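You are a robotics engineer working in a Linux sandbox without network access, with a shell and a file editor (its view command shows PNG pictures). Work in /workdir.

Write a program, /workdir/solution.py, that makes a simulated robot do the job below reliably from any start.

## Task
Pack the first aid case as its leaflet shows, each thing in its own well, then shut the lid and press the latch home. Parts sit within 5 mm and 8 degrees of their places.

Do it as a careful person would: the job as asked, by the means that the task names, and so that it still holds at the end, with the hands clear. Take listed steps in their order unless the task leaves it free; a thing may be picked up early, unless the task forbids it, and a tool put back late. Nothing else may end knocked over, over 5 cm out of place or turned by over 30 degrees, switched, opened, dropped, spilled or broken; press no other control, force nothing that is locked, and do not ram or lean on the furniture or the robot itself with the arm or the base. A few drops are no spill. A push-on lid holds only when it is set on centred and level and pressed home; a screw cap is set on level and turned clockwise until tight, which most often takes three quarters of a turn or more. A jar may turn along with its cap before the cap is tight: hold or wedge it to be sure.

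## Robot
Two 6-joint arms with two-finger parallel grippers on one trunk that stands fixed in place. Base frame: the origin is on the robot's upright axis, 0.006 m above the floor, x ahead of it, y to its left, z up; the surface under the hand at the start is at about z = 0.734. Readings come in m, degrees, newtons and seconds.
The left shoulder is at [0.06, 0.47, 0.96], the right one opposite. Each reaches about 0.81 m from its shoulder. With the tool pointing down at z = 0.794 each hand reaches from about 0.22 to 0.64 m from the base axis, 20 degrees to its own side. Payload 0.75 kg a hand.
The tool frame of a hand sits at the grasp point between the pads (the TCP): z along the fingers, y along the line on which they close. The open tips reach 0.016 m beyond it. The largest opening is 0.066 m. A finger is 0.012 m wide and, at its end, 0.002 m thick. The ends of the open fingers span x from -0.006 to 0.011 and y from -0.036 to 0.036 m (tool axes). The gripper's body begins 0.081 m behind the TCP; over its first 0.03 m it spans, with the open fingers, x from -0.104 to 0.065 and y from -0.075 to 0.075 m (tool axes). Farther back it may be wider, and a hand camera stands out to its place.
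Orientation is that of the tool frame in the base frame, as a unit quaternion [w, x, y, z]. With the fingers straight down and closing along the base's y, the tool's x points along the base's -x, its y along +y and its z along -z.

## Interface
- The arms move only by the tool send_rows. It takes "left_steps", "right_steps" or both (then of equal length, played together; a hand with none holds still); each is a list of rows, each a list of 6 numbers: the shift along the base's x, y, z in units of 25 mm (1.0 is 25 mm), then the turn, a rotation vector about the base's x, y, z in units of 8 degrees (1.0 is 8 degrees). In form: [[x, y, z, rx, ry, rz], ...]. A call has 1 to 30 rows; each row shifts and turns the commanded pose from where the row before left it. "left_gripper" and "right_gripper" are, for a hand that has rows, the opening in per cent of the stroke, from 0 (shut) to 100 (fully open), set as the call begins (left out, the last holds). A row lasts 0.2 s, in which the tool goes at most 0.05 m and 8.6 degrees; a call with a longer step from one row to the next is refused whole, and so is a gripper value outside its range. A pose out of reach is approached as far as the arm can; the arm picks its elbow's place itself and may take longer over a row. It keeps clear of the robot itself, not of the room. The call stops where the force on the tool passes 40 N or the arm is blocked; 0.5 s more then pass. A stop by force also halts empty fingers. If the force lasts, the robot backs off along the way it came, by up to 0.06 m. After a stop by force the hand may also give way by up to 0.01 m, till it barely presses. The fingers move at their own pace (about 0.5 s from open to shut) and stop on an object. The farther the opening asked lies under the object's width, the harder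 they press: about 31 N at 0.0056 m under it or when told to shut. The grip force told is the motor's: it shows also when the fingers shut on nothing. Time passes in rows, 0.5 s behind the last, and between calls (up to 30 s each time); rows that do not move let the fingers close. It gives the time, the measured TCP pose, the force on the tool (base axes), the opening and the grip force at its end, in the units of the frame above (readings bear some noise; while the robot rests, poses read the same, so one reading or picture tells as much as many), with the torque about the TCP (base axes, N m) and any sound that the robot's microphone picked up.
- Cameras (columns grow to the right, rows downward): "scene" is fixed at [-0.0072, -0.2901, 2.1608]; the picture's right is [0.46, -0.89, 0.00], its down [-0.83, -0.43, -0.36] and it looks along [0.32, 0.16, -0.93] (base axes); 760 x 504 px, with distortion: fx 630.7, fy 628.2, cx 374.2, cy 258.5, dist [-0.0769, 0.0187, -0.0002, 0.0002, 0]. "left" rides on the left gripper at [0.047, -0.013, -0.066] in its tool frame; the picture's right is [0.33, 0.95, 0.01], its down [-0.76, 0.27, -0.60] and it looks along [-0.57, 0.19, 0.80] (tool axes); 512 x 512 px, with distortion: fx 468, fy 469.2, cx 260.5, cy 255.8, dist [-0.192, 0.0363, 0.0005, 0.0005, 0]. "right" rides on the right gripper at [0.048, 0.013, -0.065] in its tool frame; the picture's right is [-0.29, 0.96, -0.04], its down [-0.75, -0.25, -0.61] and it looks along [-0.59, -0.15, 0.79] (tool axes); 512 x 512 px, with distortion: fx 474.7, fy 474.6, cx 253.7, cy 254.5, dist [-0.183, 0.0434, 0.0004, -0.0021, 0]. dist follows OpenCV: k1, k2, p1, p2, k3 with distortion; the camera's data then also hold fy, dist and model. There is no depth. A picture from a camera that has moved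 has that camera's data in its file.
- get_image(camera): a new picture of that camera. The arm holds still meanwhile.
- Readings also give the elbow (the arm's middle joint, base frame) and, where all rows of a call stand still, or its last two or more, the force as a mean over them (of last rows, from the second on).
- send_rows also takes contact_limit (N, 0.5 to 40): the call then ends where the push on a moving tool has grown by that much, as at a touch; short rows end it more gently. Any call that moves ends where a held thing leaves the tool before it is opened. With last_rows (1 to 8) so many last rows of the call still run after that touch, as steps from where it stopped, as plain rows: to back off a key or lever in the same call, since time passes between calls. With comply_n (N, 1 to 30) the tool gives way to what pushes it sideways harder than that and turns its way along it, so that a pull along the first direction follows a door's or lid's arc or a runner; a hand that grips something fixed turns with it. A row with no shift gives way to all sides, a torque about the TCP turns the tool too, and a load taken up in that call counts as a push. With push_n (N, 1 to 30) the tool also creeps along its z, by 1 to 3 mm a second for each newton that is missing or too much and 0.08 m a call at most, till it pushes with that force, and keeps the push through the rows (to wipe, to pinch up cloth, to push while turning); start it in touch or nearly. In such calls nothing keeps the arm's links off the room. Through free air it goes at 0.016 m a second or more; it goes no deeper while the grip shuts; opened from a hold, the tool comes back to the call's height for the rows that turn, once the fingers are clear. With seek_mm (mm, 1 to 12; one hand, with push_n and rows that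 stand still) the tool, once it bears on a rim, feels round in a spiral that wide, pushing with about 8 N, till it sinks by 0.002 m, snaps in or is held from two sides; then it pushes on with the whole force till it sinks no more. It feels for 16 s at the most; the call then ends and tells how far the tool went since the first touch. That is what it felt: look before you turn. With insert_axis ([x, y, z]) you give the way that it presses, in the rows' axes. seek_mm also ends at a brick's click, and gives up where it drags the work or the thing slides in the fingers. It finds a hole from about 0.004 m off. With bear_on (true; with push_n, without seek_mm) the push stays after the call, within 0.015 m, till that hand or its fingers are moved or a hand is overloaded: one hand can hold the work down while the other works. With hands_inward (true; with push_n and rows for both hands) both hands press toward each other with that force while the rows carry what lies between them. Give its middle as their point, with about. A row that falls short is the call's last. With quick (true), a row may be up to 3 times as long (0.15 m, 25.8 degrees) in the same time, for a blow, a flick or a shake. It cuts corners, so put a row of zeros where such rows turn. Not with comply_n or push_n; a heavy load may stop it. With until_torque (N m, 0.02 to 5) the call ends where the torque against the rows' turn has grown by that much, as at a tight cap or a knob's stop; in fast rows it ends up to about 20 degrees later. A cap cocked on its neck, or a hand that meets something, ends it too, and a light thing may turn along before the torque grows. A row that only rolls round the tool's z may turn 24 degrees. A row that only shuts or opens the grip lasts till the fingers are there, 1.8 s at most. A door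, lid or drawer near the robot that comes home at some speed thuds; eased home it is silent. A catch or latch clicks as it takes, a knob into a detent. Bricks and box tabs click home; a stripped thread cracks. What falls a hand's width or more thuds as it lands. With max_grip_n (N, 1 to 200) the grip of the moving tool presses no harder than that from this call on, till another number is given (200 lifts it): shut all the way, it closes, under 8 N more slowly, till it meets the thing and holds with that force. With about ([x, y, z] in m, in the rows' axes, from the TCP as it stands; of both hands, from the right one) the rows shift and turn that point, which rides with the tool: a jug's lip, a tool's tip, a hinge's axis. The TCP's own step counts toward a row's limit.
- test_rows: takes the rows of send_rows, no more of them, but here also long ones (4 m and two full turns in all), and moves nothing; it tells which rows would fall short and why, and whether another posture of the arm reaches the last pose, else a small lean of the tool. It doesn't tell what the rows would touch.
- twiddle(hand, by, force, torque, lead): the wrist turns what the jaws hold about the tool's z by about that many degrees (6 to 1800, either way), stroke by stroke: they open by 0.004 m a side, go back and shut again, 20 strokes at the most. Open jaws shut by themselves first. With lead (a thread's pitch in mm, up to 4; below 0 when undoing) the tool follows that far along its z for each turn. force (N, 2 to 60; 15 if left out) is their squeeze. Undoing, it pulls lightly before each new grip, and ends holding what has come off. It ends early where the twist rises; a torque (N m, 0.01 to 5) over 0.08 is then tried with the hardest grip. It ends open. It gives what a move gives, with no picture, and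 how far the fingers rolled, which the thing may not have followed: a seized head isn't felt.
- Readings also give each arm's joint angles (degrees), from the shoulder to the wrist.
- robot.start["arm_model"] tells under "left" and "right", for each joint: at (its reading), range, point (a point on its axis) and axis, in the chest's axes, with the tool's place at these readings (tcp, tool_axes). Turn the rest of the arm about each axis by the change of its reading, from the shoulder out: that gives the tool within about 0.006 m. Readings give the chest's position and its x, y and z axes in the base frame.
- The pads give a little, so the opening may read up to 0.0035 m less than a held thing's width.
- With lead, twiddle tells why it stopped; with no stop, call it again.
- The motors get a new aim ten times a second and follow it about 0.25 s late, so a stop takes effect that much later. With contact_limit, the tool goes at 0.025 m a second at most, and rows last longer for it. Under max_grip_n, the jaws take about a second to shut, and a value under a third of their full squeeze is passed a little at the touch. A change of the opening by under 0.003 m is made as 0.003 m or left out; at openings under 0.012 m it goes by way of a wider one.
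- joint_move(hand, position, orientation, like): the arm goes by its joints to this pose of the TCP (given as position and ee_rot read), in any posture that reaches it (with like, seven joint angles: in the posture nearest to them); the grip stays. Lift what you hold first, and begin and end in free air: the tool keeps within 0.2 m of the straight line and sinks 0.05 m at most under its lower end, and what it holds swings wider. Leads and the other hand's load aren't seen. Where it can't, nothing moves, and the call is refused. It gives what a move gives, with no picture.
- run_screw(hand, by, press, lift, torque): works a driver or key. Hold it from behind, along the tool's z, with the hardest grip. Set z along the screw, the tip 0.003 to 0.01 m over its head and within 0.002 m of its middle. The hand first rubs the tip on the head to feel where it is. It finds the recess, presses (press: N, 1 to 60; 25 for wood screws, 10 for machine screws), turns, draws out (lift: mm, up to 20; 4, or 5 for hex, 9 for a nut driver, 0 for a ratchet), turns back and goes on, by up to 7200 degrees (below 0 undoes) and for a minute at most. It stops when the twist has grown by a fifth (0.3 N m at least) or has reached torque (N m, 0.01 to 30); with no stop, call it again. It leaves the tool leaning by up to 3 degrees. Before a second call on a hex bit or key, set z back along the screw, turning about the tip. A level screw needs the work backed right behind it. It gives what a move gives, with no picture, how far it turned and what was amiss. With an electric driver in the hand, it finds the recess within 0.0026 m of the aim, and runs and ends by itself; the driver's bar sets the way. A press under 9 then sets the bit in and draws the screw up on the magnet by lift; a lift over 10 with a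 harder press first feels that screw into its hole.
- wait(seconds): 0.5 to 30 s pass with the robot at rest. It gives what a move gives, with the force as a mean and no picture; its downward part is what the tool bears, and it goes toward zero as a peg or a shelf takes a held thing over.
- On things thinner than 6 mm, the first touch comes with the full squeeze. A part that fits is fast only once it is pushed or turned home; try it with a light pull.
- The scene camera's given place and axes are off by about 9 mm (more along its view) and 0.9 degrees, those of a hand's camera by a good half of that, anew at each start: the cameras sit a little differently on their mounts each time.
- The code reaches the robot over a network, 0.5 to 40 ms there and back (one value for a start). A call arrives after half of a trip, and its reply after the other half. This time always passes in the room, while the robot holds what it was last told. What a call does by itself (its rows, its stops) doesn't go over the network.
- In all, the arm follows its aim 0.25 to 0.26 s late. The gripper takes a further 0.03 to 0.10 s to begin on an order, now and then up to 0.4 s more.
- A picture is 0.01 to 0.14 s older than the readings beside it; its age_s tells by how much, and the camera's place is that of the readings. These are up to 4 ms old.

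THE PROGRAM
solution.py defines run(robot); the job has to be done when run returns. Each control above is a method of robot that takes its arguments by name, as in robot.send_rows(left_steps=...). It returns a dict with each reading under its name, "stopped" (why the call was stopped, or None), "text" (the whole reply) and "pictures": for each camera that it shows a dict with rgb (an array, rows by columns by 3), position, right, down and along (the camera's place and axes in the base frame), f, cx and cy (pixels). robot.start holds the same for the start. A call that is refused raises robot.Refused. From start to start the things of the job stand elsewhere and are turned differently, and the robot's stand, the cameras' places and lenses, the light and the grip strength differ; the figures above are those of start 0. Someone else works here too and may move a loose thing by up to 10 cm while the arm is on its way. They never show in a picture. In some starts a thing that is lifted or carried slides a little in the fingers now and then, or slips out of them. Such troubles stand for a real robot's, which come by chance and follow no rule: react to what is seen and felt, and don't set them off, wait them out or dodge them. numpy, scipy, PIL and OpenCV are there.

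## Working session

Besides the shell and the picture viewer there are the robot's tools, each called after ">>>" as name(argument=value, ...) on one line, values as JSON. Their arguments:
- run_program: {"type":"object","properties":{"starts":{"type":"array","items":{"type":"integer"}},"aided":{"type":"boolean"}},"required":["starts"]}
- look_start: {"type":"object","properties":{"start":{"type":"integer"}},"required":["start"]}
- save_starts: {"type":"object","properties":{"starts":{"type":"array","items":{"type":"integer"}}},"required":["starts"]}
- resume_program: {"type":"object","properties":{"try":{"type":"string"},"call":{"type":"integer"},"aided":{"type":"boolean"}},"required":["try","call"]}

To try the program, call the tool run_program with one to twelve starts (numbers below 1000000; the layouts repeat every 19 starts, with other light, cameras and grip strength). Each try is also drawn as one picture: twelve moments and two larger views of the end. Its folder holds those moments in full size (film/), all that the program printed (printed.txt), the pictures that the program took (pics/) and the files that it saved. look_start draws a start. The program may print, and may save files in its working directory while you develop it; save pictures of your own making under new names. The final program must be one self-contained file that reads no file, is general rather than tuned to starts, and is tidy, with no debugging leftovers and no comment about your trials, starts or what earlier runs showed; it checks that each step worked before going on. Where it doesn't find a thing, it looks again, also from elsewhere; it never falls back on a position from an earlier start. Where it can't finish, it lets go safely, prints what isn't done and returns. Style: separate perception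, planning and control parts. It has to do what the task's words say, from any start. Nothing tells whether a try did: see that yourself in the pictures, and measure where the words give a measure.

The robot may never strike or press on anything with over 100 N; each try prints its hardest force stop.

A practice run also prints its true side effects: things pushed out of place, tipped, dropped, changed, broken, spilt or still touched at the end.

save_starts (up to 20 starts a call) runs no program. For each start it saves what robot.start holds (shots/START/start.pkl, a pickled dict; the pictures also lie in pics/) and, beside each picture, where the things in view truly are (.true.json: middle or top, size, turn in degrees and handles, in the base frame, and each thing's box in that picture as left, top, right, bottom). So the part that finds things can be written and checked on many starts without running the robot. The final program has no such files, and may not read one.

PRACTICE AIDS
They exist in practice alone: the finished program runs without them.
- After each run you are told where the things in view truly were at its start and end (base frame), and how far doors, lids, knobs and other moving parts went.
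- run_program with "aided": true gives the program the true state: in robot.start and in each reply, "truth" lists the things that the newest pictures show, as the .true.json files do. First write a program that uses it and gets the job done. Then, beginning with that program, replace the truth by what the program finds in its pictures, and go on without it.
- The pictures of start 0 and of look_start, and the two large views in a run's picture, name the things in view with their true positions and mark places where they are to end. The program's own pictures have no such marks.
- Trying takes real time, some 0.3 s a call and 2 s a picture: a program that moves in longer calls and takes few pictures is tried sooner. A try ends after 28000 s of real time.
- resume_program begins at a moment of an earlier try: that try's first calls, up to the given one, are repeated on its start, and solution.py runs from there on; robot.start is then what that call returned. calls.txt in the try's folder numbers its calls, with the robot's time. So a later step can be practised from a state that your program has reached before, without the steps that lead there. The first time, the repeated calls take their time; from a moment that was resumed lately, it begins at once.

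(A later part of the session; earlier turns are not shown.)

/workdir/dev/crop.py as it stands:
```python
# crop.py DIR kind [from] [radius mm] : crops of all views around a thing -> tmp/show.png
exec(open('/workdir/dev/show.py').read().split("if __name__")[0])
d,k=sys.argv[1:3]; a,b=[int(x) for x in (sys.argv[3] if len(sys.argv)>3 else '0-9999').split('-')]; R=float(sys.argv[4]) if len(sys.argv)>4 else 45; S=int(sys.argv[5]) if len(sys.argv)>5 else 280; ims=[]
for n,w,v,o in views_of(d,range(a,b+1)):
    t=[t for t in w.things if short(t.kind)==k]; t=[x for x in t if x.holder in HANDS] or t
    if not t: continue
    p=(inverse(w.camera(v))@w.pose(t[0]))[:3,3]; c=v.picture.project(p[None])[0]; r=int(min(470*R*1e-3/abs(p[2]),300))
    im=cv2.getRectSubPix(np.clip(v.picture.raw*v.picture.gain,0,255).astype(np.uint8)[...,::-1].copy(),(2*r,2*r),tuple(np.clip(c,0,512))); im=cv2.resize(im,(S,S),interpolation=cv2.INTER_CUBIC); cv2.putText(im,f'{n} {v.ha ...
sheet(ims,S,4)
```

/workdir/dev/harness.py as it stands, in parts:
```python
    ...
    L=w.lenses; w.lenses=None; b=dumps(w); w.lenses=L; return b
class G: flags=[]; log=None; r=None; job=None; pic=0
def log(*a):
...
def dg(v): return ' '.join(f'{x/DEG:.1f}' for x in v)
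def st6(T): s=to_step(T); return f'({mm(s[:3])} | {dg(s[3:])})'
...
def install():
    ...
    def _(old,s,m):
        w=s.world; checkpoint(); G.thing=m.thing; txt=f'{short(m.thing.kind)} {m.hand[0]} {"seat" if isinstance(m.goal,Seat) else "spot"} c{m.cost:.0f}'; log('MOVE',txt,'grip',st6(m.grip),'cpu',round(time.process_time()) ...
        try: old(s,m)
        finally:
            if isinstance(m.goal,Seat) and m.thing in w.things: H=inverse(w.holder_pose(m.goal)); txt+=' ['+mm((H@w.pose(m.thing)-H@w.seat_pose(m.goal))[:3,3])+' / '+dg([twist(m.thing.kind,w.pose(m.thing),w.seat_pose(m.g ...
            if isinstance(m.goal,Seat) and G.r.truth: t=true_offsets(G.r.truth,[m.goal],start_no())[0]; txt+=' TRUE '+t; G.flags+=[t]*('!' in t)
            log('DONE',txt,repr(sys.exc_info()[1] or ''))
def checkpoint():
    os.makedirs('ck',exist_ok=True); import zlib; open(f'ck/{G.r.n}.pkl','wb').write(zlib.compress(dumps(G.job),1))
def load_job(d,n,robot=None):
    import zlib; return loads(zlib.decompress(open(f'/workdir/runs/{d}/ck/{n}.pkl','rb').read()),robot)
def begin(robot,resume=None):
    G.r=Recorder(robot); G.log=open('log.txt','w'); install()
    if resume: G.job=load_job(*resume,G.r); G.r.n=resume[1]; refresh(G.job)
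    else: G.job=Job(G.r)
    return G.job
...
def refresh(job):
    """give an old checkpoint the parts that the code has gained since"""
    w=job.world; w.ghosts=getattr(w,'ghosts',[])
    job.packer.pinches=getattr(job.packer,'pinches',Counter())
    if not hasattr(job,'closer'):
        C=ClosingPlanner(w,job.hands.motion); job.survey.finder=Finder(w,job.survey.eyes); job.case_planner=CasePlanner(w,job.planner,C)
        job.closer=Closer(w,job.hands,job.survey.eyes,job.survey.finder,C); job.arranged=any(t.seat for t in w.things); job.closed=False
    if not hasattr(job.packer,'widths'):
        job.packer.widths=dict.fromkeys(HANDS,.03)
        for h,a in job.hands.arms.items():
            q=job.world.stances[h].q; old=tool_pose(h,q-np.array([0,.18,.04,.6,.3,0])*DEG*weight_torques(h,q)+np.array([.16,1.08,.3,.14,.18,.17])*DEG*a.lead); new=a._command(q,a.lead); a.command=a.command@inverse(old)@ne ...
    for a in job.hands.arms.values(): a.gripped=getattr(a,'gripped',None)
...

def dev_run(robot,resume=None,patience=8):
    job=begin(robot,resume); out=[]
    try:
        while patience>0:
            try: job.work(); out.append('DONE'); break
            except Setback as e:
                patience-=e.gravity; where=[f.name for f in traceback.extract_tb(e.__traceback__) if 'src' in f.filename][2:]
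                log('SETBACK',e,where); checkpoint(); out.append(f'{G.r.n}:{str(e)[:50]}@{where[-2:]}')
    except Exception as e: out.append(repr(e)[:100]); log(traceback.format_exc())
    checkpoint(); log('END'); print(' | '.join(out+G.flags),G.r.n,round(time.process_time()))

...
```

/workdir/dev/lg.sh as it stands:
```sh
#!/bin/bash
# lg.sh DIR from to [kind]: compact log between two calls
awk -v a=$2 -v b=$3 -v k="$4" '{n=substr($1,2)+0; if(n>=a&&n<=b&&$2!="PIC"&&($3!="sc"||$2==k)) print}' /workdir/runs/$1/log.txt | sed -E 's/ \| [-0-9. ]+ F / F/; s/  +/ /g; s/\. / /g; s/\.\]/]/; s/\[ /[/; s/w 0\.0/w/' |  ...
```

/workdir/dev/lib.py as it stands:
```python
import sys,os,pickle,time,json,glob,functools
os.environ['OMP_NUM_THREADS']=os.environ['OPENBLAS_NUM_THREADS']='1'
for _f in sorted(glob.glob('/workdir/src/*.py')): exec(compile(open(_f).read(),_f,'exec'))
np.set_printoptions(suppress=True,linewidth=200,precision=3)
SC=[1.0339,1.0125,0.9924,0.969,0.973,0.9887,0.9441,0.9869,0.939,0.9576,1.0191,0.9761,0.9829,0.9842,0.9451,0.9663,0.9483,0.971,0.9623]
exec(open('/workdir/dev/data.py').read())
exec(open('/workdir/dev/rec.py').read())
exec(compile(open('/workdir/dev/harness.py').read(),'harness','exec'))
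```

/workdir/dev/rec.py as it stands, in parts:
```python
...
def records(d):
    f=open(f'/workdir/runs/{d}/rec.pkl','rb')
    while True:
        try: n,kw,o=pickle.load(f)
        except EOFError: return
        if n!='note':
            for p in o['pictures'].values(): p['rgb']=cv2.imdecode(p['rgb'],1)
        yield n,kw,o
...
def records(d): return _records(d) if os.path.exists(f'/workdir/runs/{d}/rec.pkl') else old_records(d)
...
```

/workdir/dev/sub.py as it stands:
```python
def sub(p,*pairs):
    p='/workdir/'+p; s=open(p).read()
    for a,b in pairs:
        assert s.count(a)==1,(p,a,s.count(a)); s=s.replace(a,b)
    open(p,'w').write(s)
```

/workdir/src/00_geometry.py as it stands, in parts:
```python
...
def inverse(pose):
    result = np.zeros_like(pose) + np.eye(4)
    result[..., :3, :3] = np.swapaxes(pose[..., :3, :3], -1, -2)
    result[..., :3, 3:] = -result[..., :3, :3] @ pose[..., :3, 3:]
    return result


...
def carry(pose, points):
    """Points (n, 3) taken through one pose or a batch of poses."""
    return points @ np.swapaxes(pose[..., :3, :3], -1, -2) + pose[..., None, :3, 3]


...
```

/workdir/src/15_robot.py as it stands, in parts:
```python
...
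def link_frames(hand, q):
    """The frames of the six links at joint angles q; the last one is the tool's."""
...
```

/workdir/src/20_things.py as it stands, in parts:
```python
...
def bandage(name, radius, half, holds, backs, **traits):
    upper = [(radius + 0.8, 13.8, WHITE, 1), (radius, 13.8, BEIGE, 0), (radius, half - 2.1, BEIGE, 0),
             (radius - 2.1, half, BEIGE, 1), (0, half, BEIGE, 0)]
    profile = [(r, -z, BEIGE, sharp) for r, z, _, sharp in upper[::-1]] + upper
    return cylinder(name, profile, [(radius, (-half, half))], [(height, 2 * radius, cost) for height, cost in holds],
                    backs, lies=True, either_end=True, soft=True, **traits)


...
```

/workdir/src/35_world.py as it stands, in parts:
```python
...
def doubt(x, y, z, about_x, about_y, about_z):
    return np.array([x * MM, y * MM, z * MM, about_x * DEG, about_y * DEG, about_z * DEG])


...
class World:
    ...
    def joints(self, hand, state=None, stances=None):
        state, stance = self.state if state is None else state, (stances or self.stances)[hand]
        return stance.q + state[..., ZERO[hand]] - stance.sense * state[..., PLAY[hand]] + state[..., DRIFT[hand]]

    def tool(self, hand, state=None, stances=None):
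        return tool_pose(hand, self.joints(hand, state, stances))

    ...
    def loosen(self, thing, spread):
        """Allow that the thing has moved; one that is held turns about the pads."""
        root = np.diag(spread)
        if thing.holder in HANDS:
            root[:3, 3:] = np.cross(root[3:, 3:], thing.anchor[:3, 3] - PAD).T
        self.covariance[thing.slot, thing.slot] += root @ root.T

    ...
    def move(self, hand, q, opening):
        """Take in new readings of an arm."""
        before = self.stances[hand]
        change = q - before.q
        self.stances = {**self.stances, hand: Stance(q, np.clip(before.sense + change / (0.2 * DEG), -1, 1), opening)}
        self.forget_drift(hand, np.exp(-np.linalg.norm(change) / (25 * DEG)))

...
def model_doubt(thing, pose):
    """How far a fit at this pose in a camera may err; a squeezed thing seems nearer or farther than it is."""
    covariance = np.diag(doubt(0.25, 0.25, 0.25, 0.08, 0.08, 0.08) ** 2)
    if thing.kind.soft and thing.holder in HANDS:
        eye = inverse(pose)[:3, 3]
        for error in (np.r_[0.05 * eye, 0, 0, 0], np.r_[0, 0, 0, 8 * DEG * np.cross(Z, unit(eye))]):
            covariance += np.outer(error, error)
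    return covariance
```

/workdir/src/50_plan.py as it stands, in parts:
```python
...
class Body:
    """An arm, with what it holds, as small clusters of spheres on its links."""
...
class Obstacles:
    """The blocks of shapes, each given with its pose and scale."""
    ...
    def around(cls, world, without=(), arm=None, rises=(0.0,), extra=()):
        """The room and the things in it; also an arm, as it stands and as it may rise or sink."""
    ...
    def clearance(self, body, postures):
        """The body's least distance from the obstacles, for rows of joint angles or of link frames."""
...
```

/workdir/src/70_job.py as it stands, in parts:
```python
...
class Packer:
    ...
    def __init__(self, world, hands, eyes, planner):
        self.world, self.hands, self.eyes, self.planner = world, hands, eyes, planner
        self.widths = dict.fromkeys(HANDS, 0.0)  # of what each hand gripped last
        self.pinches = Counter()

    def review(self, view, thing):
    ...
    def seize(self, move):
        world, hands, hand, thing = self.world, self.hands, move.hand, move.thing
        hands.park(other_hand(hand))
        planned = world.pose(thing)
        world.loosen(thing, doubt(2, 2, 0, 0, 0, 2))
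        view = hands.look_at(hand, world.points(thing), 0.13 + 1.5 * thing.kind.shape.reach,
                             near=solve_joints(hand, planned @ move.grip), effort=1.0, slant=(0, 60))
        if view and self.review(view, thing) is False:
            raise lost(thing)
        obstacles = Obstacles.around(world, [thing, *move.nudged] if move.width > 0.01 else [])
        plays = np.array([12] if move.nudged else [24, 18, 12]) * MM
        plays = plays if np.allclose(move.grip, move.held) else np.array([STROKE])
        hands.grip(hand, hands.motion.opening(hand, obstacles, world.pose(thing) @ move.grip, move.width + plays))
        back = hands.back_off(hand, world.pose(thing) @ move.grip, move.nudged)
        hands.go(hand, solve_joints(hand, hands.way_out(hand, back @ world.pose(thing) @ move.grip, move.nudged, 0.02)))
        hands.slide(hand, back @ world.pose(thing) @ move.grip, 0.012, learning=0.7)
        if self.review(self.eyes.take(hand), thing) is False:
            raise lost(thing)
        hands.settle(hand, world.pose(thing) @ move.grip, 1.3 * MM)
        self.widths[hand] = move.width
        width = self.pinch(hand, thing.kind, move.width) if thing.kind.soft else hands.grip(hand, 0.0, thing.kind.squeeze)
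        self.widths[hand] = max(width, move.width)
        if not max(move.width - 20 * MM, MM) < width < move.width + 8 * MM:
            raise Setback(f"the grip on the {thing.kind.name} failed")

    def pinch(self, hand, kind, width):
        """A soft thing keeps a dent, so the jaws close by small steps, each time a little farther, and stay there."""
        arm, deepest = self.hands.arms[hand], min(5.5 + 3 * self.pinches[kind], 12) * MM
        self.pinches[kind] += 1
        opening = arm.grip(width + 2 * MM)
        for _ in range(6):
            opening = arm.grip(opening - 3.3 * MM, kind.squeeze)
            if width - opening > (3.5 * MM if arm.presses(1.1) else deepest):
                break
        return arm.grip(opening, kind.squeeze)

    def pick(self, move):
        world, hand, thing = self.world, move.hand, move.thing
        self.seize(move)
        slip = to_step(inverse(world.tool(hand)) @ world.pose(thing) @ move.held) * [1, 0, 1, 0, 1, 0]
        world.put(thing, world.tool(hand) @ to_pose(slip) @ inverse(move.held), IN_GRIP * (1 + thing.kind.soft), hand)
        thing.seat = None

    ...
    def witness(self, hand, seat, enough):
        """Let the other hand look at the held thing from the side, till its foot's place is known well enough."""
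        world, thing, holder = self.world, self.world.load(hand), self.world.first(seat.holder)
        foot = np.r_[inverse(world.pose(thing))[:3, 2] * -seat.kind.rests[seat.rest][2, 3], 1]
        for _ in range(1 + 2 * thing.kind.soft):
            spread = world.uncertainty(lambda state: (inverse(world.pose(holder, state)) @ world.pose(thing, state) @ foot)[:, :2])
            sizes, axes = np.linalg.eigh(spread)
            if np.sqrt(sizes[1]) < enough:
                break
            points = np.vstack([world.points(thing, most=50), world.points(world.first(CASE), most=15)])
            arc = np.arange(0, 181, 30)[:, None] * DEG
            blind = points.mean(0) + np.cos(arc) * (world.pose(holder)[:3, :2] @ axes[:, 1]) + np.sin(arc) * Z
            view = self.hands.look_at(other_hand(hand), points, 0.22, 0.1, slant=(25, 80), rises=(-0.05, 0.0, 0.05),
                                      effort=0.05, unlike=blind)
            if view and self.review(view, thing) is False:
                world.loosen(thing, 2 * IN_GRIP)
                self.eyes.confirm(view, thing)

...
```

```bash
cd /workdir; dev/lg.sh 034_start194 290 353 long | grep -v "settle\|seize"; echo; dev/lg.sh 034_start196 345 370 long| grep -v "settle\|seize"
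```

```text
[290] move r place by 185.7 146.3 56.9 miss 0.3 -0.8 0.8 F[-15 -14 -0] w281 
[291] load shift (0.0 -0.0 -0.1 | 0.2 0.1 0.1)
[291] witness shift 0.0 0.0 0.0 | 0.0 0.0 0.0
[292] move r place by -5.9 0.6 -21.1 miss -0.0 -2.9 -7.9 F[6 5 2] w281 
[293] move r place by -0.6 2.9 -1.2 miss -0.5 -1.5 -4.9 F[4 4 3] w281 
[294] load shift (0.0 -0.0 0.0 | -0.1 -0.1 -0.0)
[297] witness shift -0.7 0.0 -0.2 | 0.3 1.2 -0.2
[299] move r lower by -0.0 -0.2 -21.2 miss 0.6 0.7 3.6 F[2 1 5] w281 
[300] load shift (0.1 0.0 -0.2 | -0.1 -0.6 -0.2)
[301] move r lower by -0.5 -0.8 -20.5 miss 1.3 1.3 3.4 F[2 2 5] w281 
[301] release at 1.8 1.3 5.3 0.6 tilt 21.6
[302] grip r 44.8 -> 45.1 0.1 
[305] move r let_go by 0.3 -2.8 24.8 miss 0.8 1.2 2.3 F[-0 1 -6] w451 
[306] move r withdraw by -0.1 -0.0 20.0 miss 0.4 0.3 0.2 F[2 0 -7] w451 
[307] grip r 66.0 -> 65.9 0.2 
[309] suppose 1 0.71 1.0 1.7 -1.5 0.3
[309] suppose 1 0.70 1.1 2.0 -2.1 0.4
[309] DONE yello r seat c1 [1.0 1.7 -1.5 / 0.3] TRUE yello 1,1,-1/0 ''
[309] MOVE long l seat c7 grip (-8.6 0.0 43.1 | 166.3 -0.0 68.9) cpu 156
[312] long sc 0.55 col 1.00 sh 1.00 n 201 sur 1.2
[313] grip l 47.0 -> 48.1 0.0 
[316] long sc 0.68 col 0.98 sh 1.00 n 145 sur 2.3
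[318] grip l 31.0 -> 33.2 0.1 
[319] grip l 29.9 -> 30.2 0.0 
[320] grip l 26.9 -> 27.3 0.6 
[321] grip l 24.0 -> 23.0 1.5 
[322] grip l 23.0 -> 23.0 1.7 
[323] move l withdraw by -0.0 -0.0 30.0 miss 0.7 -0.5 1.6 F[13 0 -8] w227 
[324] long sc 0.64 col 0.99 sh 0.60 n 38 sur 1.2
[324] load shift (-0.9 1.0 -1.0 | -0.1 1.7 0.4)
[326] move l place by -141.1 -357.6 150.7 miss 1.6 1.0 -2.5 F[-5 13 0] w227 
[327] long sc 0.48 col 1.00 sh 0.95 n 71 sur 3.6
[327] load shift (-1.8 1.0 0.4 | -3.3 -2.0 -3.1)
[327] witness shift 0.0 0.0 0.0 | 0.0 0.0 0.0
[328] move l place by -1.5 1.3 3.4 miss -0.1 -0.1 1.3 F[9 -21 -1] w227 
[329] long sc 0.55 col 1.00 sh 0.96 n 70 sur 3.2
[329] load shift (-1.5 0.2 1.4 | -0.9 -2.7 -0.7)
[329] witness shift 0.0 0.0 0.0 | 0.0 0.0 0.0
[330] move l place by -0.0 0.3 -0.2 miss 0.7 -0.3 0.4 F[-8 20 -1] w227 
[331] long sc 0.56 col 1.00 sh 0.97 n 77 sur 3.2
[331] load shift (-1.6 0.3 1.1 | -0.4 -0.4 -0.5)
[331] witness shift 0.0 0.0 0.0 | 0.0 0.0 0.0
[332] move l place by -4.7 0.2 -11.4 miss -0.1 -0.1 0.0 F[2 -4 3] w227 
[333] move l place by -7.0 0.3 -28.6 miss 0.5 -0.8 3.1 F[2 -4 4] w227 
[334] move l place by -1.7 0.8 -20.2 miss 0.4 -0.4 -0.6 F[2 -4 4] w227 
[335] long sc 0.56 col 1.00 sh 0.94 n 71 sur 2.4
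[335] load shift (0.8 0.3 -0.1 | -0.4 1.5 -0.2)
[335] witness shift 0.0 0.0 0.0 | 0.0 0.0 0.0
[340] move l lower by -0.5 -0.7 -25.8 miss 0.7 -0.7 2.0 F[2 -4 4] w227 
[341] long sc 0.49 col 1.00 sh 0.95 n 104 sur 2.2
[341] load shift (-0.9 0.0 1.2 | -0.3 -1.6 -0.4)
[341] release at -0.3 -2.1 24.2 1.7 tilt 47.1
[342] grip l 42.0 -> 41.8 0.0 
[343] move l let_go by 0.5 -2.8 24.8 miss 0.7 -0.5 0.7 F[1 0 -7] w418 
[344] move l withdraw by 0.0 -0.0 20.0 miss 0.2 0.1 0.8 F[-0 0 -7] w418 
[345] grip l 66.0 -> 65.9 0.1 
[347] suppose 1 0.21 -1.3 0.9 -0.1 4.5
[347] suppose 1 0.21 -0.5 1.1 -4.1 5.7
[350] suppose 2 0.11 -1.7 0.9 -0.4 3.7
[350] suppose 2 0.14 -0.6 3.2 -6.3 2.9
[352] suppose 3 0.08 -1.7 1.1 -0.9 3.7
[352] suppose 3 0.12 -0.8 2.8 -5.6 3.1
[352] DONE long l seat c7 [-0.0 0.0 0.0 / 0.0] TRUE long -6,-18,23/43! Setback('the long crepe bandage is not where it should be')
[352] SETBACK the long crepe bandage is not where it should be ['carry_out', 'verify_seat']

[345] move l lower by -1.0 0.2 -25.8 miss 0.2 0.2 2.3 F[0 -5 4] w226 
[345] release at 0.1 0.1 7.0 0.4 tilt 52.4
[346] grip l 41.0 -> 40.6 0.1 
[348] move l let_go by 8.9 -4.1 23.0 miss -0.5 -0.1 -0.7 F[-2 2 -7] w406 
[349] move l withdraw by 0.0 -0.0 20.0 miss 0.2 0.5 -0.0 F[1 -1 -8] w406 
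[350] grip l 66.0 -> 65.6 0.2 
[352] suppose 1 0.47 -3.5 -2.1 -1.9 5.9
[352] suppose 1 0.45 -3.4 -2.2 -4.4 5.6
[352] long sc 0.47 col 0.99 sh 1.00 n 137 sur 3.3
[352] DONE long l seat c5 [-3.5 -2.0 -1.9 / 5.9] TRUE long -4,-0,-3/29! ''
[352] MOVE long l seat c6 grip (-5.0 0.0 45.0 | -0.0 135.0 0.0) cpu 143
[355] long sc 0.47 col 0.98 sh 1.00 n 200 sur 1.7
[356] grip l 46.0 -> 47.6 0.1 
[359] long sc 0.54 col 0.99 sh 0.68 n 138 sur 2.4
[361] grip l 30.0 -> 30.0 0.1 
[362] grip l 26.7 -> 26.4 0.0 
[363] grip l 23.1 -> 23.6 1.2 
[364] grip l 23.6 -> 23.6 0.7 
[365] move l withdraw by 0.0 -0.0 30.0 miss 0.9 -0.2 -1.0 F[10 -2 -10] w235 
[366] long sc 0.56 col 0.96 sh 0.49 n 78 sur 2.1
[366] load shift (0.5 0.4 1.4 | 1.1 -9.7 -0.5)
[368] move l place by -27.1 -358.2 149.3 miss 1.2 -0.3 2.1 F[-18 22 -4] w234 
[369] long sc 0.21 col 0.14 sh 0.45 n 75 sur 2.4
[369] long sc 0.20 col 0.14 sh 0.45 n 77 sur 1.7
[369] DONE long l seat c6 [10.8 4.5 98.3 / 0.3] TRUE long -4,48,-3/29! Setback('the long crepe bandage is not where it should be')
[369] SETBACK the long crepe bandage is not where it should be ['carry_out', 'place', 'measure_load', 'inspect_load']
[370] grip l 44.0 -> 44.4 0.0 
```

```bash
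cd /workdir; sed -n '/^\[33[56789]\]/p' runs/034_start194/log.txt | cut -c1-120; python dev/show.py -s380 034_start194 324:long 335:long 341:long 347 034_start196 366:long 369:long
```

```text
[335] PIC l measure_load inspect_load
[335]    case sc 0.67 col 0.86 sh 0.19 n 473 sur 0.9
[335]    long sc 0.56 col 1.00 sh 0.94 n 71 sur 2.4
[335]  load shift (0.8 0.3 -0.1 | -0.4 1.5 -0.2)
[335]  witness shift 0.0 0.0 0.0 | 0.0 0.0 0.0
[336]  move l settle by -1.0 0.7 -0.2 miss -0.8 0.5 -0.6 | 0.1 -0.0 -0.2 F [-1.  2. -7.] w 0.0227  
[337]  move l settle by 0.8 -0.5 0.6 miss -0.8 0.6 -0.5 | 0.3 0.2 -0.4 F [-5. 12.  0.] w 0.0227  
[338]  move l settle by 0.8 -0.6 0.5 miss 0.2 0.7 -1.4 | 0.1 0.1 -0.0 F [-8. 16. -0.] w 0.0227  
[339]  move l settle by -0.2 -0.7 1.4 miss 0.5 0.7 0.7 | 0.2 0.2 0.2 F [ 3. -7. -6.] w 0.0227  
```

View /workdir/tmp/show.png

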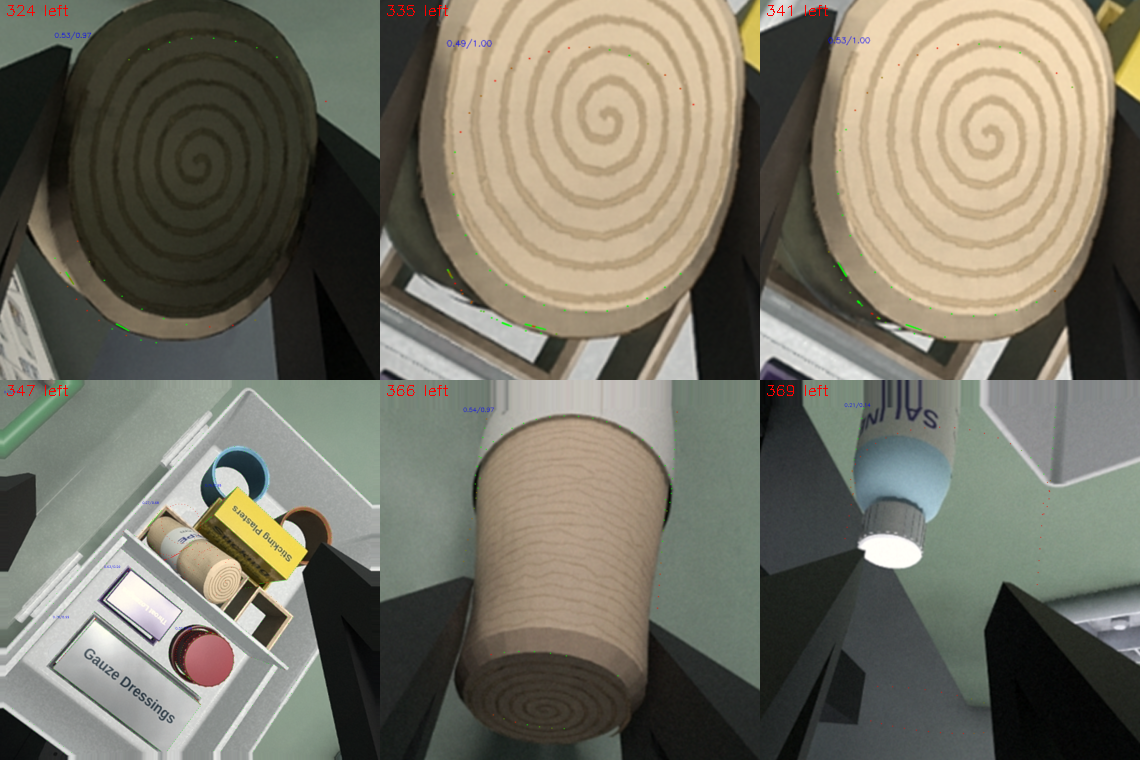

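```bash
cd /workdir; cat > tmp/e.py <<'EOF'
exec(open('dev/sub.py').read())
s=open('src/70_job.py').read()
a=s.index('    def pinch(self'); b=s.index('    def pick(self')
open('src/70_job.py','w').write(s[:a]+s[b:])
sub('src/70_job.py',
("        self.pinches = Counter()\n",""),
("self.pinch(hand, thing.kind, move.width) if thing.kind.soft else hands.grip","hands.grip"),
("max(move.width - 20 * MM, MM) < width","max(move.width - (27 if thing.kind.soft else 20) * MM, MM) < width"),
("        for _ in range(1 + 2 * thing.kind.soft):\n","        world.loosen(thing, thing.kind.soft * doubt(1, 1, 1, 2, 2, 1))\n        for _ in range(1 + 2 * thing.kind.soft):\n"))
sub('src/20_things.py',("soft=True, **traits","soft=True, squeeze=1.5, **traits"))
sub('dev/harness.py',("    job.packer.pinches=getattr(job.packer,'pinches',Counter())\n",""),
("def dev_run(robot,resume=None,patience=8):\n    job=begin(robot,resume); out=[]\n","def dev_run(robot,resume=None,patience=8,moves=999):\n    job=begin(robot,resume); out=[]; G.moves=moves\n"),
("        w=s.world; checkpoint(); G.thing","        G.moves-=1\n        if G.moves<0: raise StopIteration\n        w=s.world; checkpoint(); G.thing"),("class G: flags=[];","class G: flags=[]; moves=999;"))
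EOF
python tmp/e.py; grep -n Counter src/*.py; cat > dev/stub.sh <<'EOF'
#!/bin/bash
# stub.sh [DIR CALL [MOVES]]
cat > /workdir/solution.py <<E
exec(open('/workdir/dev/lib.py').read())
def run(robot): dev_run(robot,$([ -n "$1" ] && echo "('$1',$2)" || echo None),${PAT:-12},${3:-999})
E
EOF
chmod +x dev/stub.sh; dev/stub.sh 034_start194 309 3
```

```text
src/00_geometry.py:7:from collections import Counter
```

>>> resume_program(try="034_start194", call=309, aided=true)

```text
start 194: the program ran to its end; ended at 1030 s after 135 calls; force stops 0; side effects: none; picture: runs/038_start194/film.png
truly, at the start (base frame, m): first aid case middle [0.541, 0.026, 0.791], turned 31.0 degrees; white dressing carton middle [0.384, -0.484, 0.762], turned -38.0 degrees; purple lozenge carton middle [0.574, -0.18, 0.769], turned 24.0 degrees; yellow plaster carton middle [0.701, 0.265, 0.782], turned 159.0 degrees; small saline bottle middle [0.324, -0.093, 0.802], turned -4.0 degrees; small antiseptic bottle middle [0.362, 0.365, 0.802], turned -36.0 degrees; red balm pot middle [0.351, 0.011, 0.766], turned -167.0 degrees; long crepe bandage middle [0.436, 0.247, 0.759]; long crepe bandage middle [0.558, 0.361, 0.759]; long crepe bandage middle [0.299, 0.143, 0.759]; lift out tray middle [0.365, -0.288, 0.758], turned -2.0 degrees; short crepe bandage middle [0.552, -0.308, 0.757]; plaster tape reel middle [0.507, -0.503, 0.758], turned -165.0 degrees; plaster tape reel middle [0.481, 0.398, 0.758], turned 123.0 degrees; green latch middle [0.463, 0.156, 1.006], turned to 70.0 degrees (shut 0.0, open 80.0); case lid middle [0.47, 0.144, 0.91], turned to 110.0 degrees (shut 0.0, open 110.0)
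truly, at the end (base frame, m): first aid case middle [0.39, -0.002, 0.791], turned 6.0 degrees; white dressing carton middle [0.303, -0.013, 0.767], turned -174.0 degrees; purple lozenge carton middle [0.353, 0.023, 0.774], turned 7.0 degrees; yellow plaster carton middle [0.447, 0.003, 0.788], turned 6.0 degrees; small saline bottle middle [0.285, 0.303, 0.802], turned -136.0 degrees; small antiseptic bottle middle [0.362, 0.365, 0.802], turned -36.0 degrees; red balm pot middle [0.359, -0.042, 0.772], turned 157.0 degrees; long crepe bandage middle [0.412, -0.053, 0.798]; long crepe bandage middle [0.4, 0.047, 0.798]; long crepe bandage middle [0.408, -0.004, 0.797]; lift out tray middle [0.365, -0.288, 0.758], turned -2.0 degrees; short crepe bandage middle [0.552, -0.308, 0.757]; plaster tape reel middle [0.507, -0.503, 0.758], turned -165.0 degrees; plaster tape reel middle [0.481, 0.398, 0.758], turned 123.0 degrees; case lid middle [0.377, 0.135, 0.91], turned to 110.0 degrees (shut 0.0, open 110.0); green latch middle [0.375, 0.149, 1.006], turned to 70.0 degrees (shut 0.0, open 80.0)
truly, parts that move: green latch turns from 0 (shut) to 80 (open) degrees: 70 at the start, 70 to 70 on the way, 70 at the end; case lid turns from 0 (shut) to 110 (open) degrees: 110 at the start, 110 to 110 on the way, 110 at the end; green case handle turns from 0 (shut) to 90 (open) degrees: 0 at the start, 0 to 0.1 on the way, 0.1 at the end
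StopIteration() 444 31
```

```bash
cd /workdir; python dev/crop.py 038_start194 long 318-365 60 260; dev/lg.sh 038_start194 309 600 long | grep -v "settle\|seize\|withdraw\|let_go\|place"
```

```text
[309] MOVE long l seat c7 grip (-8.6 0.0 43.1 | 166.3 -0.0 68.9) cpu 3
[312] long sc 0.55 col 1.00 sh 1.00 n 201 sur 1.5
[313] grip l 47.0 -> 48.1 0.1 
[316] long sc 0.71 col 0.98 sh 1.00 n 142 sur 2.2
[318] grip l 0.0 -> 26.5 0.5 
[320] long sc 0.43 col 0.99 sh 0.53 n 37 sur 2.7
[320] load shift (-0.9 0.5 0.9 | 3.9 13.1 3.5)
[323] long sc 0.40 col 1.00 sh 0.78 n 66 sur 2.6
[323] load shift (1.4 0.2 0.1 | 0.8 -3.1 -1.6)
[325] long sc 0.53 col 0.97 sh 0.95 n 177 sur 2.6
[327] long sc 0.49 col 0.97 sh 0.94 n 174 sur 3.5
[327] witness shift -4.1 -5.3 -0.4 | -5.6 4.3 -1.0
[330] long sc 0.53 col 1.00 sh 0.79 n 66 sur 1.3
[330] load shift (-0.6 0.1 -0.4 | -0.1 -1.0 0.3)
[332] long sc 0.51 col 0.97 sh 0.95 n 179 sur 0.8
[335] long sc 0.50 col 0.97 sh 0.94 n 170 sur 2.0
[335] witness shift 0.1 0.0 -0.7 | -0.5 0.5 -0.1
[338] long sc 0.50 col 0.99 sh 0.79 n 56 sur 1.3
[338] load shift (-0.5 0.2 -0.5 | 0.2 0.7 0.1)
[340] long sc 0.59 col 0.97 sh 0.93 n 173 sur 1.0
[340] witness shift -0.1 -0.0 0.2 | -0.5 1.0 0.0
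[345] long sc 0.50 col 0.99 sh 0.83 n 69 sur 2.4
[345] load shift (-1.0 0.6 -0.8 | 0.4 0.3 0.3)
[347] long sc 0.50 col 0.88 sh 0.95 n 162 sur 1.6
[349] long sc 0.62 col 0.98 sh 0.85 n 150 sur 1.3
[349] witness shift 0.6 0.5 -0.2 | -1.1 0.0 0.2
[351] move l lower by -0.2 0.3 -20.6 miss -0.2 -1.1 0.6 F[1 -3 3] w23 
[352] long sc 0.55 col 0.99 sh 0.83 n 65 sur 1.5
[352] load shift (-0.6 0.3 -0.7 | 0.6 0.9 -0.5)
[353] move l lower by 0.6 1.9 -16.6 miss -2.0 -0.6 -2.0 F[-1 -0 2] w23 
[353] release at -2.2 -0.4 10.6 0.3 tilt 43.3
[354] grip l 42.0 -> 41.8 0.1 
[358] grip l 66.0 -> 65.9 0.0 
[360] long sc 0.21 col 0.29 sh 0.68 n 128 sur 0.4
[360] suppose 1 0.49 -1.4 0.1 -1.1 0.3
[360] suppose 1 0.50 -1.6 0.4 -3.6 0.2
[360] long sc 0.49 col 0.98 sh 0.98 n 153 sur 1.3
[360] DONE long l seat c7 [-1.5 0.2 -1.1 / 0.3] TRUE long -1,-0,-1/0 ''
[360] MOVE long l seat c8 grip (-6.1 -1.1 39.0 | -11.1 127.1 5.5) cpu 14
[364] long sc 0.48 col 0.96 sh 1.00 n 202 sur 0.7
[365] grip l 41.0 -> 40.8 0.1 
[368] long sc 0.47 col 0.96 sh 0.71 n 125 sur 4.1
[371] grip l 0.0 -> 25.4 1.0 
[373] long sc 0.45 col 0.94 sh 0.44 n 69 sur 2.6
[373] load shift (0.3 -2.8 1.5 | -0.7 1.0 2.6)
[376] long sc 0.33 col 0.91 sh 0.39 n 68 sur 1.1
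[376] load shift (-0.2 -0.1 -0.6 | 0.2 -0.8 -0.1)
[379] long sc 0.52 col 0.95 sh 0.86 n 167 sur 1.1
[379] witness shift 0.1 -0.0 0.8 | 0.5 -1.6 0.2
[383] long sc 0.35 col 0.95 sh 0.40 n 72 sur 1.9
[383] load shift (-0.7 1.2 0.3 | -1.5 -1.0 0.5)
[385] long sc 0.56 col 0.95 sh 0.95 n 180 sur 1.1
[385] witness shift -0.7 -0.6 -0.6 | -0.8 1.5 -0.3
[390] long sc 0.36 col 0.94 sh 0.40 n 70 sur 0.5
[390] load shift (0.1 0.4 -0.0 | 0.1 -0.1 -0.0)
[392] long sc 0.08 col 0.57 sh 0.21 n 31 sur 0.7
[392] long sc 0.49 col 0.94 sh 0.92 n 178 sur 0.6
[394] long sc 0.46 col 0.83 sh 0.95 n 169 sur 1.2
[394] witness shift 0.3 -0.5 -0.1 | -1.7 -0.5 -0.7
[396] move l lower by 0.5 -0.1 -19.5 miss -0.2 -0.6 0.0 F[-6 14 2] w216 
[397] long sc 0.36 col 0.95 sh 0.41 n 71 sur 1.3
[397] load shift (0.1 0.8 -0.1 | 0.2 -0.2 0.2)
[398] move l lower by 0.6 0.1 -23.6 miss 0.5 -0.9 -0.4 F[-6 17 3] w216 
[398] release at 0.5 -0.7 4.5 0.4 tilt 50.9
[399] grip l 42.0 -> 41.6 0.1 
[403] grip l 66.0 -> 65.6 0.2 
[405] suppose 1 0.50 -0.0 -0.9 -0.6 0.1
[405] suppose 1 0.50 0.3 -1.1 -2.9 0.2
[405] long sc 0.50 col 0.97 sh 0.98 n 156 sur 0.8
[405] DONE long l seat c8 [0.0 -0.8 -0.7 / 0.1] TRUE long 1,-2,-2/0 ''
[405] MOVE long l seat c9 grip (-8.8 0.0 42.8 | -0.0 105.0 0.0) cpu 22
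[408] long sc 0.51 col 1.00 sh 1.00 n 180 sur 0.4
[409] grip l 53.0 -> 52.7 0.1 
[412] long sc 0.53 col 1.00 sh 0.39 n 67 sur 1.6
[414] grip l 0.0 -> 25.4 1.3 
[416] long sc 0.63 col 1.00 sh 0.40 n 61 sur 1.2
[416] load shift (0.4 0.5 0.1 | 0.4 -5.2 -1.2)
[419] long sc 0.56 col 0.99 sh 0.37 n 62 sur 3.3
[419] load shift (-0.2 0.2 0.4 | 3.3 4.6 2.2)
[421] long sc 0.54 col 0.94 sh 0.90 n 168 sur 0.3
[421] witness shift -0.2 -0.3 -0.1 | -0.3 -0.8 -0.2
[424] long sc 0.59 col 0.98 sh 0.34 n 60 sur 0.7
[424] load shift (0.2 -0.2 0.1 | -0.3 0.3 0.7)
[426] long sc 0.61 col 0.93 sh 0.95 n 178 sur 0.4
[426] witness shift -0.4 -0.1 0.0 | 0.1 0.4 -0.0
[431] long sc 0.62 col 0.96 sh 0.34 n 60 sur 0.3
[431] load shift (-0.0 0.1 0.0 | -0.1 -0.0 0.1)
[433] long sc 0.50 col 0.89 sh 0.86 n 164 sur 0.3
[435] long sc 0.49 col 0.87 sh 1.00 n 181 sur 0.7
[435] witness shift -0.0 -0.5 0.2 | 0.3 0.0 -0.2
[436] move l lower by 0.1 0.5 -26.5 miss -0.3 -0.0 -1.2 F[-4 14 5] w251 
[437] long sc 0.59 col 0.98 sh 0.34 n 61 sur 0.8
[437] load shift (-0.1 0.4 0.0 | 0.1 -0.4 -0.0)
[437] release at 0.0 0.0 22.2 0.5 tilt 74.4
[438] grip l 42.0 -> 42.1 0.1 
[442] grip l 66.0 -> 65.9 0.0 
[444] suppose 1 0.49 0.6 0.6 -1.9 0.8
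[444] suppose 1 0.51 0.6 0.6 -6.3 1.0
[444] long sc 0.49 col 0.99 sh 1.00 n 144 sur 2.1
[444] DONE long l seat c9 [0.6 0.6 -1.9 / 0.8] TRUE long 0,-1,-1/0 ''
[444] Traceback (most recent call last):
[444] END
```

```bash
cd /workdir; cat > tmp/e.py <<'EOF'
exec(open('dev/sub.py').read())
sub('src/00_geometry.py',("from collections import Counter\n",""))
sub('src/20_things.py',("squeeze=1.5","squeeze=2.0"))
sub('src/35_world.py',('''    """How far a fit at this pose in a camera may err; a squeezed thing seems nearer or farther than it is."""''','''    """How far a fit at this pose in a camera may err.

    A squeezed roll seems nearer or farther than it is, and seen end on it hardly tells how it leans.
    """'''),
('''            covariance += np.outer(error, error)
''','''            covariance += np.outer(error, error)
        covariance += np.diag(doubt(6, 6, 0, 8, 8, 0) ** 2) * np.exp(-(np.hypot(*eye[:2]) / 0.024) ** 2)
'''))
EOF
python tmp/e.py; sed -n 275,385p src/40_find.py; grep -n "SETBACK" runs/034_start19[458]/log.txt | cut -c1-140; grep PIC runs/034_start194/log.txt | awk '{n=substr($1,2)+0; if(n>352) printf "%s%s-%s ",$1,$3,$4}'
```

```text
            scores = [pattern.score(view, camera, poses, world.scale) for view, camera in zip(views, cameras)]
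            return np.average(np.sort(scores, 0)[:-4:-1], 0, (5, 3, 2)[:len(views)]) - 0.1 * np.abs(np.abs(poses[:, 2, 2]) - abs(rests[0, 2, 2])) * (not tumbled)

        def vary(poses, noise):
            steps = noise * doubt(6, 6, 6 * tumbled, 15 * tumbled, 15 * tumbled, 15)
            return shift(*np.moveaxis(poses[:, :3, 3], -1, 0)) @ to_pose(steps) @ scaled(poses, 0)

        def distinct(poses, scores, most):
            chosen = []
            for pose in poses[np.argsort(-scores)[:(scores > 0.2).sum()]]:
                if len(chosen) < most and all(offset(kind, pose, other) > 0.02 for other in chosen):
                    chosen.append(pose)
            return np.array(chosen)

        seeds = np.concatenate(seeds)
        seeds = distinct(seeds, score(seeds), 14)
        return distinct(*climb(score, seeds, vary, 6 + 8 * tumbled, random, 12), 7) if len(seeds) else []

    def _try(self, kind, pose, views, spread):
        """How well the best views show the thing near this pose, and the pose that they give."""
        world, pattern = self.world, self.patterns[kind]
        with world.supposing():
            thing = world.add(kind, pose, spread)
            merits = [pattern.score(view, world.camera(view), pose[None], world.scale)[0] for view in views]
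            best, marks = [views[k] for k in np.argsort(merits)[:-4:-1]], []
            for view in best:
                world.forget_drift(view.hand)
                match = self.eyes.examine(view, thing)
                if match and match.score > 0.2 and match.share > 0.3:
                    world.absorb(view, thing, match)
                    marks.append(match.score * match.colour)
            fitted = shift(*pose[:3, 3]) @ to_pose(world.state[thing.slot]) @ scaled(pose, 0)
        usual = abs(abs(pose[2, 2]) - abs(kind.rests[0][2, 2])) < 0.5
        return sum(sorted(marks)[-2:]) / min(len(views), 2) * (1 if usual else 0.7), fitted

    def things(self, kinds, views, spread, tumbled=False):
        """Adds to the world those of the kinds (one entry for each thing) that the views show."""
        world, wanted, found = self.world, list(kinds), []
        if not views:
            return found
        views = [View(view.hand, view.picture, view.stances, classify(view.picture)) for view in views]
        known = [(thing.kind.shape, world.pose(thing)) for thing in world.things] + world.covers()
        self._use_up(views, [(*pair, world.scale) for pair in known] + ([(*world.leaflet, 1)] if world.leaflet else []))
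        for rank in range(3):  # other things have white parts, so the white carton comes last
            group = [kind for kind in dict.fromkeys(kinds) if {TRAY: 0, WHITE_CARTON: 2}.get(kind, 1) == rank]
            trials = [(*self._try(kind, pose @ turn(2, spin), views, spread), kind) for kind in group
                      for pose in self._candidates(kind, views, tumbled) for spin in (0, np.pi)[:1 + (kind is TRAY)]]
            for mark, pose, kind in sorted(trials, key=lambda trial: -trial[0]):
                free = not any(self._overlap(kind, pose, thing, tumbled) for thing in world.things)
                if mark > 0.4 * kind.proof and kind in wanted and free:
                    wanted.remove(kind)
                    found.append(world.add(kind, pose, spread / 2))
                    self._use_up(views, [(kind.shape, pose, world.scale)])
        return found

    def moved_case(self, view):
        """Looks for the case, with all that is in it, some way from where it was; tells whether it is found."""
        world, case = self.world, self.world.first(CASE)
        before, spread = world.pose(case), doubt(18, 18, 0.3, 0.1, 0.1, 7)

        def mark(pose):
            with world.supposing():
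                world.put(case, pose, spread)
                match = self.eyes.examine(view, case)
                return match.score * min(match.count / 300, 1) if match else 0

        grid = np.mgrid[-0.1:0.11:0.05, -0.1:0.11:0.05, -36:37:18].reshape(3, -1)
        best = max(before @ shift(*grid[:2]) @ turn(2, grid[2] * DEG), key=mark)
        if mark(best) < 0.42:
            return False
        world.put(case, best, spread)
        return self.eyes.confirm(view, case)

    def covers(self, view):
        """Measures by the latch how far it and the lid stand open; tells whether the view shows it."""
        world, case, fits = self.world, self.world.first(CASE), [(0.3, None)]
        for angle in np.arange(0, 81, 10) * DEG:
            poses = world.within(CASE, latch_pose(np.arange(116) * DEG, angle))
            guess = poses[self.patterns[LATCH].score(view, world.camera(view), poses, world.scale).argmax()]
            with world.supposing():
                thing = world.add(LATCH, guess, doubt(0.7, 2, 2, 6, 0.2, 0.2), case)
                if (match := self.eyes.examine(view, thing)) and match.share > 0.6:
                    world.absorb(view, thing, match)
                    fits.append((match.score * min(match.colour / 0.6, 1), inverse(world.pose(case)) @ world.pose(thing)))
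        pose = max(fits, key=lambda fit: fit[0])[1]
        if pose is not None:
            world.lid, world.latch = np.maximum(cover_angles(scaled(pose, 1 / world.scale)), 0)
        return pose is not None

    def _overlap(self, kind, pose, thing, tumbled):
        blocks = (CASE_BULK if thing.kind is CASE and not tumbled else thing.kind.shape).blocks
        core = kind.shape.middle + (kind.shape.skin[:100] - kind.shape.middle) * np.linspace(0, 0.7, 100)[:, None]
        points = carry(scaled(inverse(self.world.pose(thing)) @ pose, 1 / self.world.scale), core)
        return block_distance(points[:, None] - blocks[:, :3], blocks[:, 3:]).min() < -0.8 * MM


def offset(kind, a, b):
    """About how far a thing's outer parts move between two poses, apart from its symmetry."""
    return np.linalg.norm(a[:3, 3] - b[:3, 3]) + twist(kind, a, b) * kind.shape.reach


def twist(kind, a, b):
    """The angle between two poses of a thing, apart from its symmetry."""
    turns = (inverse(a) @ b @ kind.symmetry)[:, :3, :3]
    return np.arccos(np.clip((turns[:, 2, 2] if kind.round else (np.trace(turns, 0, 1, 2) - 1) / 2).max(), -1, 1))


runs/034_start194/log.txt:303:[242] SETBACK the grip on the yellow plaster carton failed ['carry_out', 'pick', 'seize']
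runs/034_start194/log.txt:311:[247] SETBACK the yellow plaster carton is not where it should be ['carry_out', 'pick', 'seize']
runs/034_start194/log.txt:472:[352] SETBACK the long crepe bandage is not where it should be ['carry_out', 'verify_seat']
runs/034_start194/log.txt:518:[481] SETBACK not found: long crepe bandage ['search']
runs/034_start195/log.txt:689:[491] SETBACK the short crepe bandage sits badly in the fingers ['carry_out', 'place']
runs/034_start195/log.txt:769:[537] SETBACK the short crepe bandage is not where it should be ['carry_out', 'place', 'lower', 'inspect_load'
runs/034_start195/log.txt:817:[655] SETBACK stopped in row 24 (right hand): the arm was blocked (hand on something outside); the commanded p
runs/034_start195/log.txt:857:[774] SETBACK not found: short crepe bandage ['search']
runs/034_start198/log.txt:676:[483] SETBACK the short crepe bandage sits badly in the fingers ['carry_out', 'place']
runs/034_start198/log.txt:690:[488] SETBACK the short crepe bandage is not where it should be ['place', 'measure_load', 'inspect_load']
runs/034_start198/log.txt:741:[619] SETBACK not found: short crepe bandage ['search']
[355]l-find_again [357]l-find_again [360]l-find_again [362]l-find_again [365]r-find_again [367]r-search [370]l-search [373]r-search [376]l-search [378]l-search [381]r-search [384]l-search [387]l-search [390]l-search [393]r-search [395]r-search [398]l-search [401]r-search [404]l-search [407]r-search [410]l-search [412]l-search [415]r-search [418]l-search [420]l-search [424]r-search [427]l-search [430]r-search [433]l-search [436]r-search [439]r-search [443]l-search [446]r-search [449]l-search [452]r-search [454]r-search [458]l-search [461]r-search [464]l-search [467]r-search [470]l-search [473]r-search [476]l-search [478]l-search [481]r-search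 
```

```bash
cd /workdir; dev/lg.sh 034_start194 231 247 yello; sed -n '/^\[65[0-9]\]/p' runs/034_start195/log.txt | cut -c1-330; python - <<'EOF'
exec(open('/workdir/dev/lib.py').read())
k=0
for n,kw,o in records('034_start195'):
    if n=='note':
        if kw=='follow' and 654<=k<=655: print(o['who'],dg(o['q0']),'|',dg(o['goal']),'|',dg(o['got']))
        continue
    if n!='start': k+=1
    if k==655: print(o['text'][:700]); print(np.round(kw['right_steps'],2)[18:])
    if k>656: break
k=0
for n,kw,o in records('034_start194'):
    if n=='note': continue
    if n!='start': k+=1
    if 230<k<248 and n=='get_image': print(k,[t['centre'] for t in o['truth'] if 'yellow' in t['name']])
    if k>250: break
EOF
```

```text
[231] grip r 66.0 -> 65.9 0.1 
[233] suppose 1 0.39 0.2 -0.0 -0.2 0.4
[233] suppose 1 0.39 0.3 0.1 -0.5 0.5
[233] DONE pot r seat c3 [0.2 -0.0 -0.2 / 0.4] TRUE pot 1,-1,-1/0 ''
[233] MOVE yello l spot c15 grip (-4.1 3.2 34.4 | -137.8 96.4 -48.8) cpu 145
[236] yello sc 0.49 col 0.78 sh 1.00 n 265 sur 3.3
[237] grip l 66.0 -> 65.9 0.2 
[238] move l seize by -14.2 -59.0 -49.4 miss -0.9 0.8 -1.3 F[-21 5 1] w659 
[239] move l seize by 0.9 -0.8 -18.7 miss 0.3 -0.1 1.8 F[6 -1 4] w659 
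[240] yello sc 0.69 col 0.96 sh 1.00 n 209 sur 2.5
[241] move l settle by 8.7 -2.5 -25.2 miss 0.3 0.2 -1.4 F[-24 5 2] w659 
[242] grip l 0.0 -> 37.0 9.2 
[242] DONE yello l spot c15 Setback('the grip on the yellow plaster carton failed')
[242] SETBACK the grip on the yellow plaster carton failed ['carry_out', 'pick', 'seize']
[243] grip l 53.0 -> 53.5 0.1 
[244] move l withdraw by -20.0 -0.0 34.6 miss 0.2 0.1 1.1 F[24 -5 -3] w535 
[244] MOVE yello l spot c15 grip (-4.0 3.2 34.4 | -137.8 96.4 -48.7) cpu 146
[245] grip l 66.0 -> 65.9 0.0 
[247] yello sc 0.08 col 0.73 sh 1.00 n 214 sur 2.5
[247] DONE yello l spot c15 Setback('the yellow plaster carton is not where it should be')
[247] SETBACK the yellow plaster carton is not where it should be ['carry_out', 'pick', 'seize']
[651] PIC r search sweep
[654] PIC r search sweep
[655] SETBACK stopped in row 24 (right hand): the arm was blocked (hand on something outside); the commanded pose is now the measured one ['search', 'sweep', 'park', 'go', 'follow', '_send']
[656]  move r withdraw by 0.0 41.0 28.7 miss 0.6 -1.2 4.1 | -1.1 -1.1 0.1 F [ 0. -1. -6.] w 0.0658  
[659] PIC l search sweep
clock: 1505.0
left_position: [0.2935, 0.4078, 1.1917]
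left_ee_rot: [0.048, 0.133, 0.99, -0.024]
left_force: [-0.1, 1.0, 0.4]
left_ft_torque: [-0.09, 0.01, -0.03]
left_width: 0.066
left_gripper_force: 0.0
left_joint angles: [13.1, -20.5, 0.0, 85.2, 2.3, 109.7, -1.4]
left_elbow: [0.0121, 0.481, 1.2619]
right_position: [0.3905, -0.5672, 1.1589]
right_ee_rot: [-0.045, 0.395, 0.904, 0.157]
right_force: [0.4, 0.6, 2.4]
right_ft_torque: [0.07, 0.13, 0.12]
right_width: 0.0658
right_gripper_force: 0.1
right_joint angles: [-26.5, 2.9, 0.0, 69.3, 19.3, 112.9, 27.4]
right_elbow: [0.127, -0.504, 1.257]
right joints allow a turn about the tool's z of: [140.0, -200.0]
chest position: [0.0001, 0.0, 0.96]
ch
[[-0.41 -0.4   0.28  0.48  0.06 -0.7 ]
 [-0.44 -0.36  0.29  0.47  0.06 -0.68]
 [-0.46 -0.32  0.29  0.46  0.07 -0.66]
 [-0.47 -0.28  0.3   0.44  0.08 -0.64]
 [-0.49 -0.24  0.3   0.43  0.08 -0.62]
 [-0.51 -0.21  0.31  0.42  0.09 -0.6 ]
 [-0.52 -0.17  0.31  0.41  0.1  -0.58]
 [-0.54 -0.15  0.32  0.39  0.1  -0.56]
 [-0.55 -0.12  0.32  0.38  0.11 -0.53]
 [-0.37 -0.06  0.22  0.25  0.08 -0.34]
 [-0.19 -0.03  0.11  0.12  0.04 -0.17]]
park 41.2 4.2 92.2 -42.0 74.9 -47.1 | 14.0 -20.0 85.0 0.0 110.0 0.0 | -26.9 2.7 69.8 20.3 113.7 25.0
233 [[0.701, 0.265, 0.782]]
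236 [[0.701, 0.265, 0.782]]
240 [[0.701, 0.265, 0.782]]
247 [[0.704, 0.263, 0.782]]
```

```bash
cd /workdir; python - <<'EOF'
exec(open('/workdir/dev/lib.py').read())
j=load_job('034_start195',655); w=j.world; print(st6(w.desk), w.table, st6(w.tool('right')))
O=Obstacles.around(w); print(O.clearance(Body.now(w,'right'),w.joints('right')[None]))
b=Body.now(w,'right'); F=link_frames('right',w.joints('right'))[b.links]; P=carry(inverse(w.desk)@F,b.spheres[...,:3]); y=P[...,1]-b.spheres[...,3]; k=np.unravel_index(y.argmin(),y.shape); print(y.min(),P[k],b.spheres[k],b.links[k[0]])
for d in sorted(glob.glob('runs/03[04]_*')):
    n=sorted(int(os.path.basename(f)[:-4]) for f in glob.glob(d+'/ck/*'))
    try: print(d,st6(load_job(d[5:],n[0]).world.desk))
    except Exception as e: print(d,e)
import shutil
ims=[cv2.imread(f) for f in ['shots/5/pics/000_scene.png']]+[cv2.resize(cv2.imread(f),(760,504)) for f in sorted(glob.glob('runs/034_start195/film/*'))[9:10]]
cv2.imwrite('tmp/show.png',np.hstack(ims))
EOF
```

```text
Traceback (most recent call last):
  File "<stdin>", line 2, in <module>
  File "harness", line 72, in load_job
  File "harness", line 11, in loads
  File "harness", line 9, in persistent_load
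KeyError: 'Counter'
```

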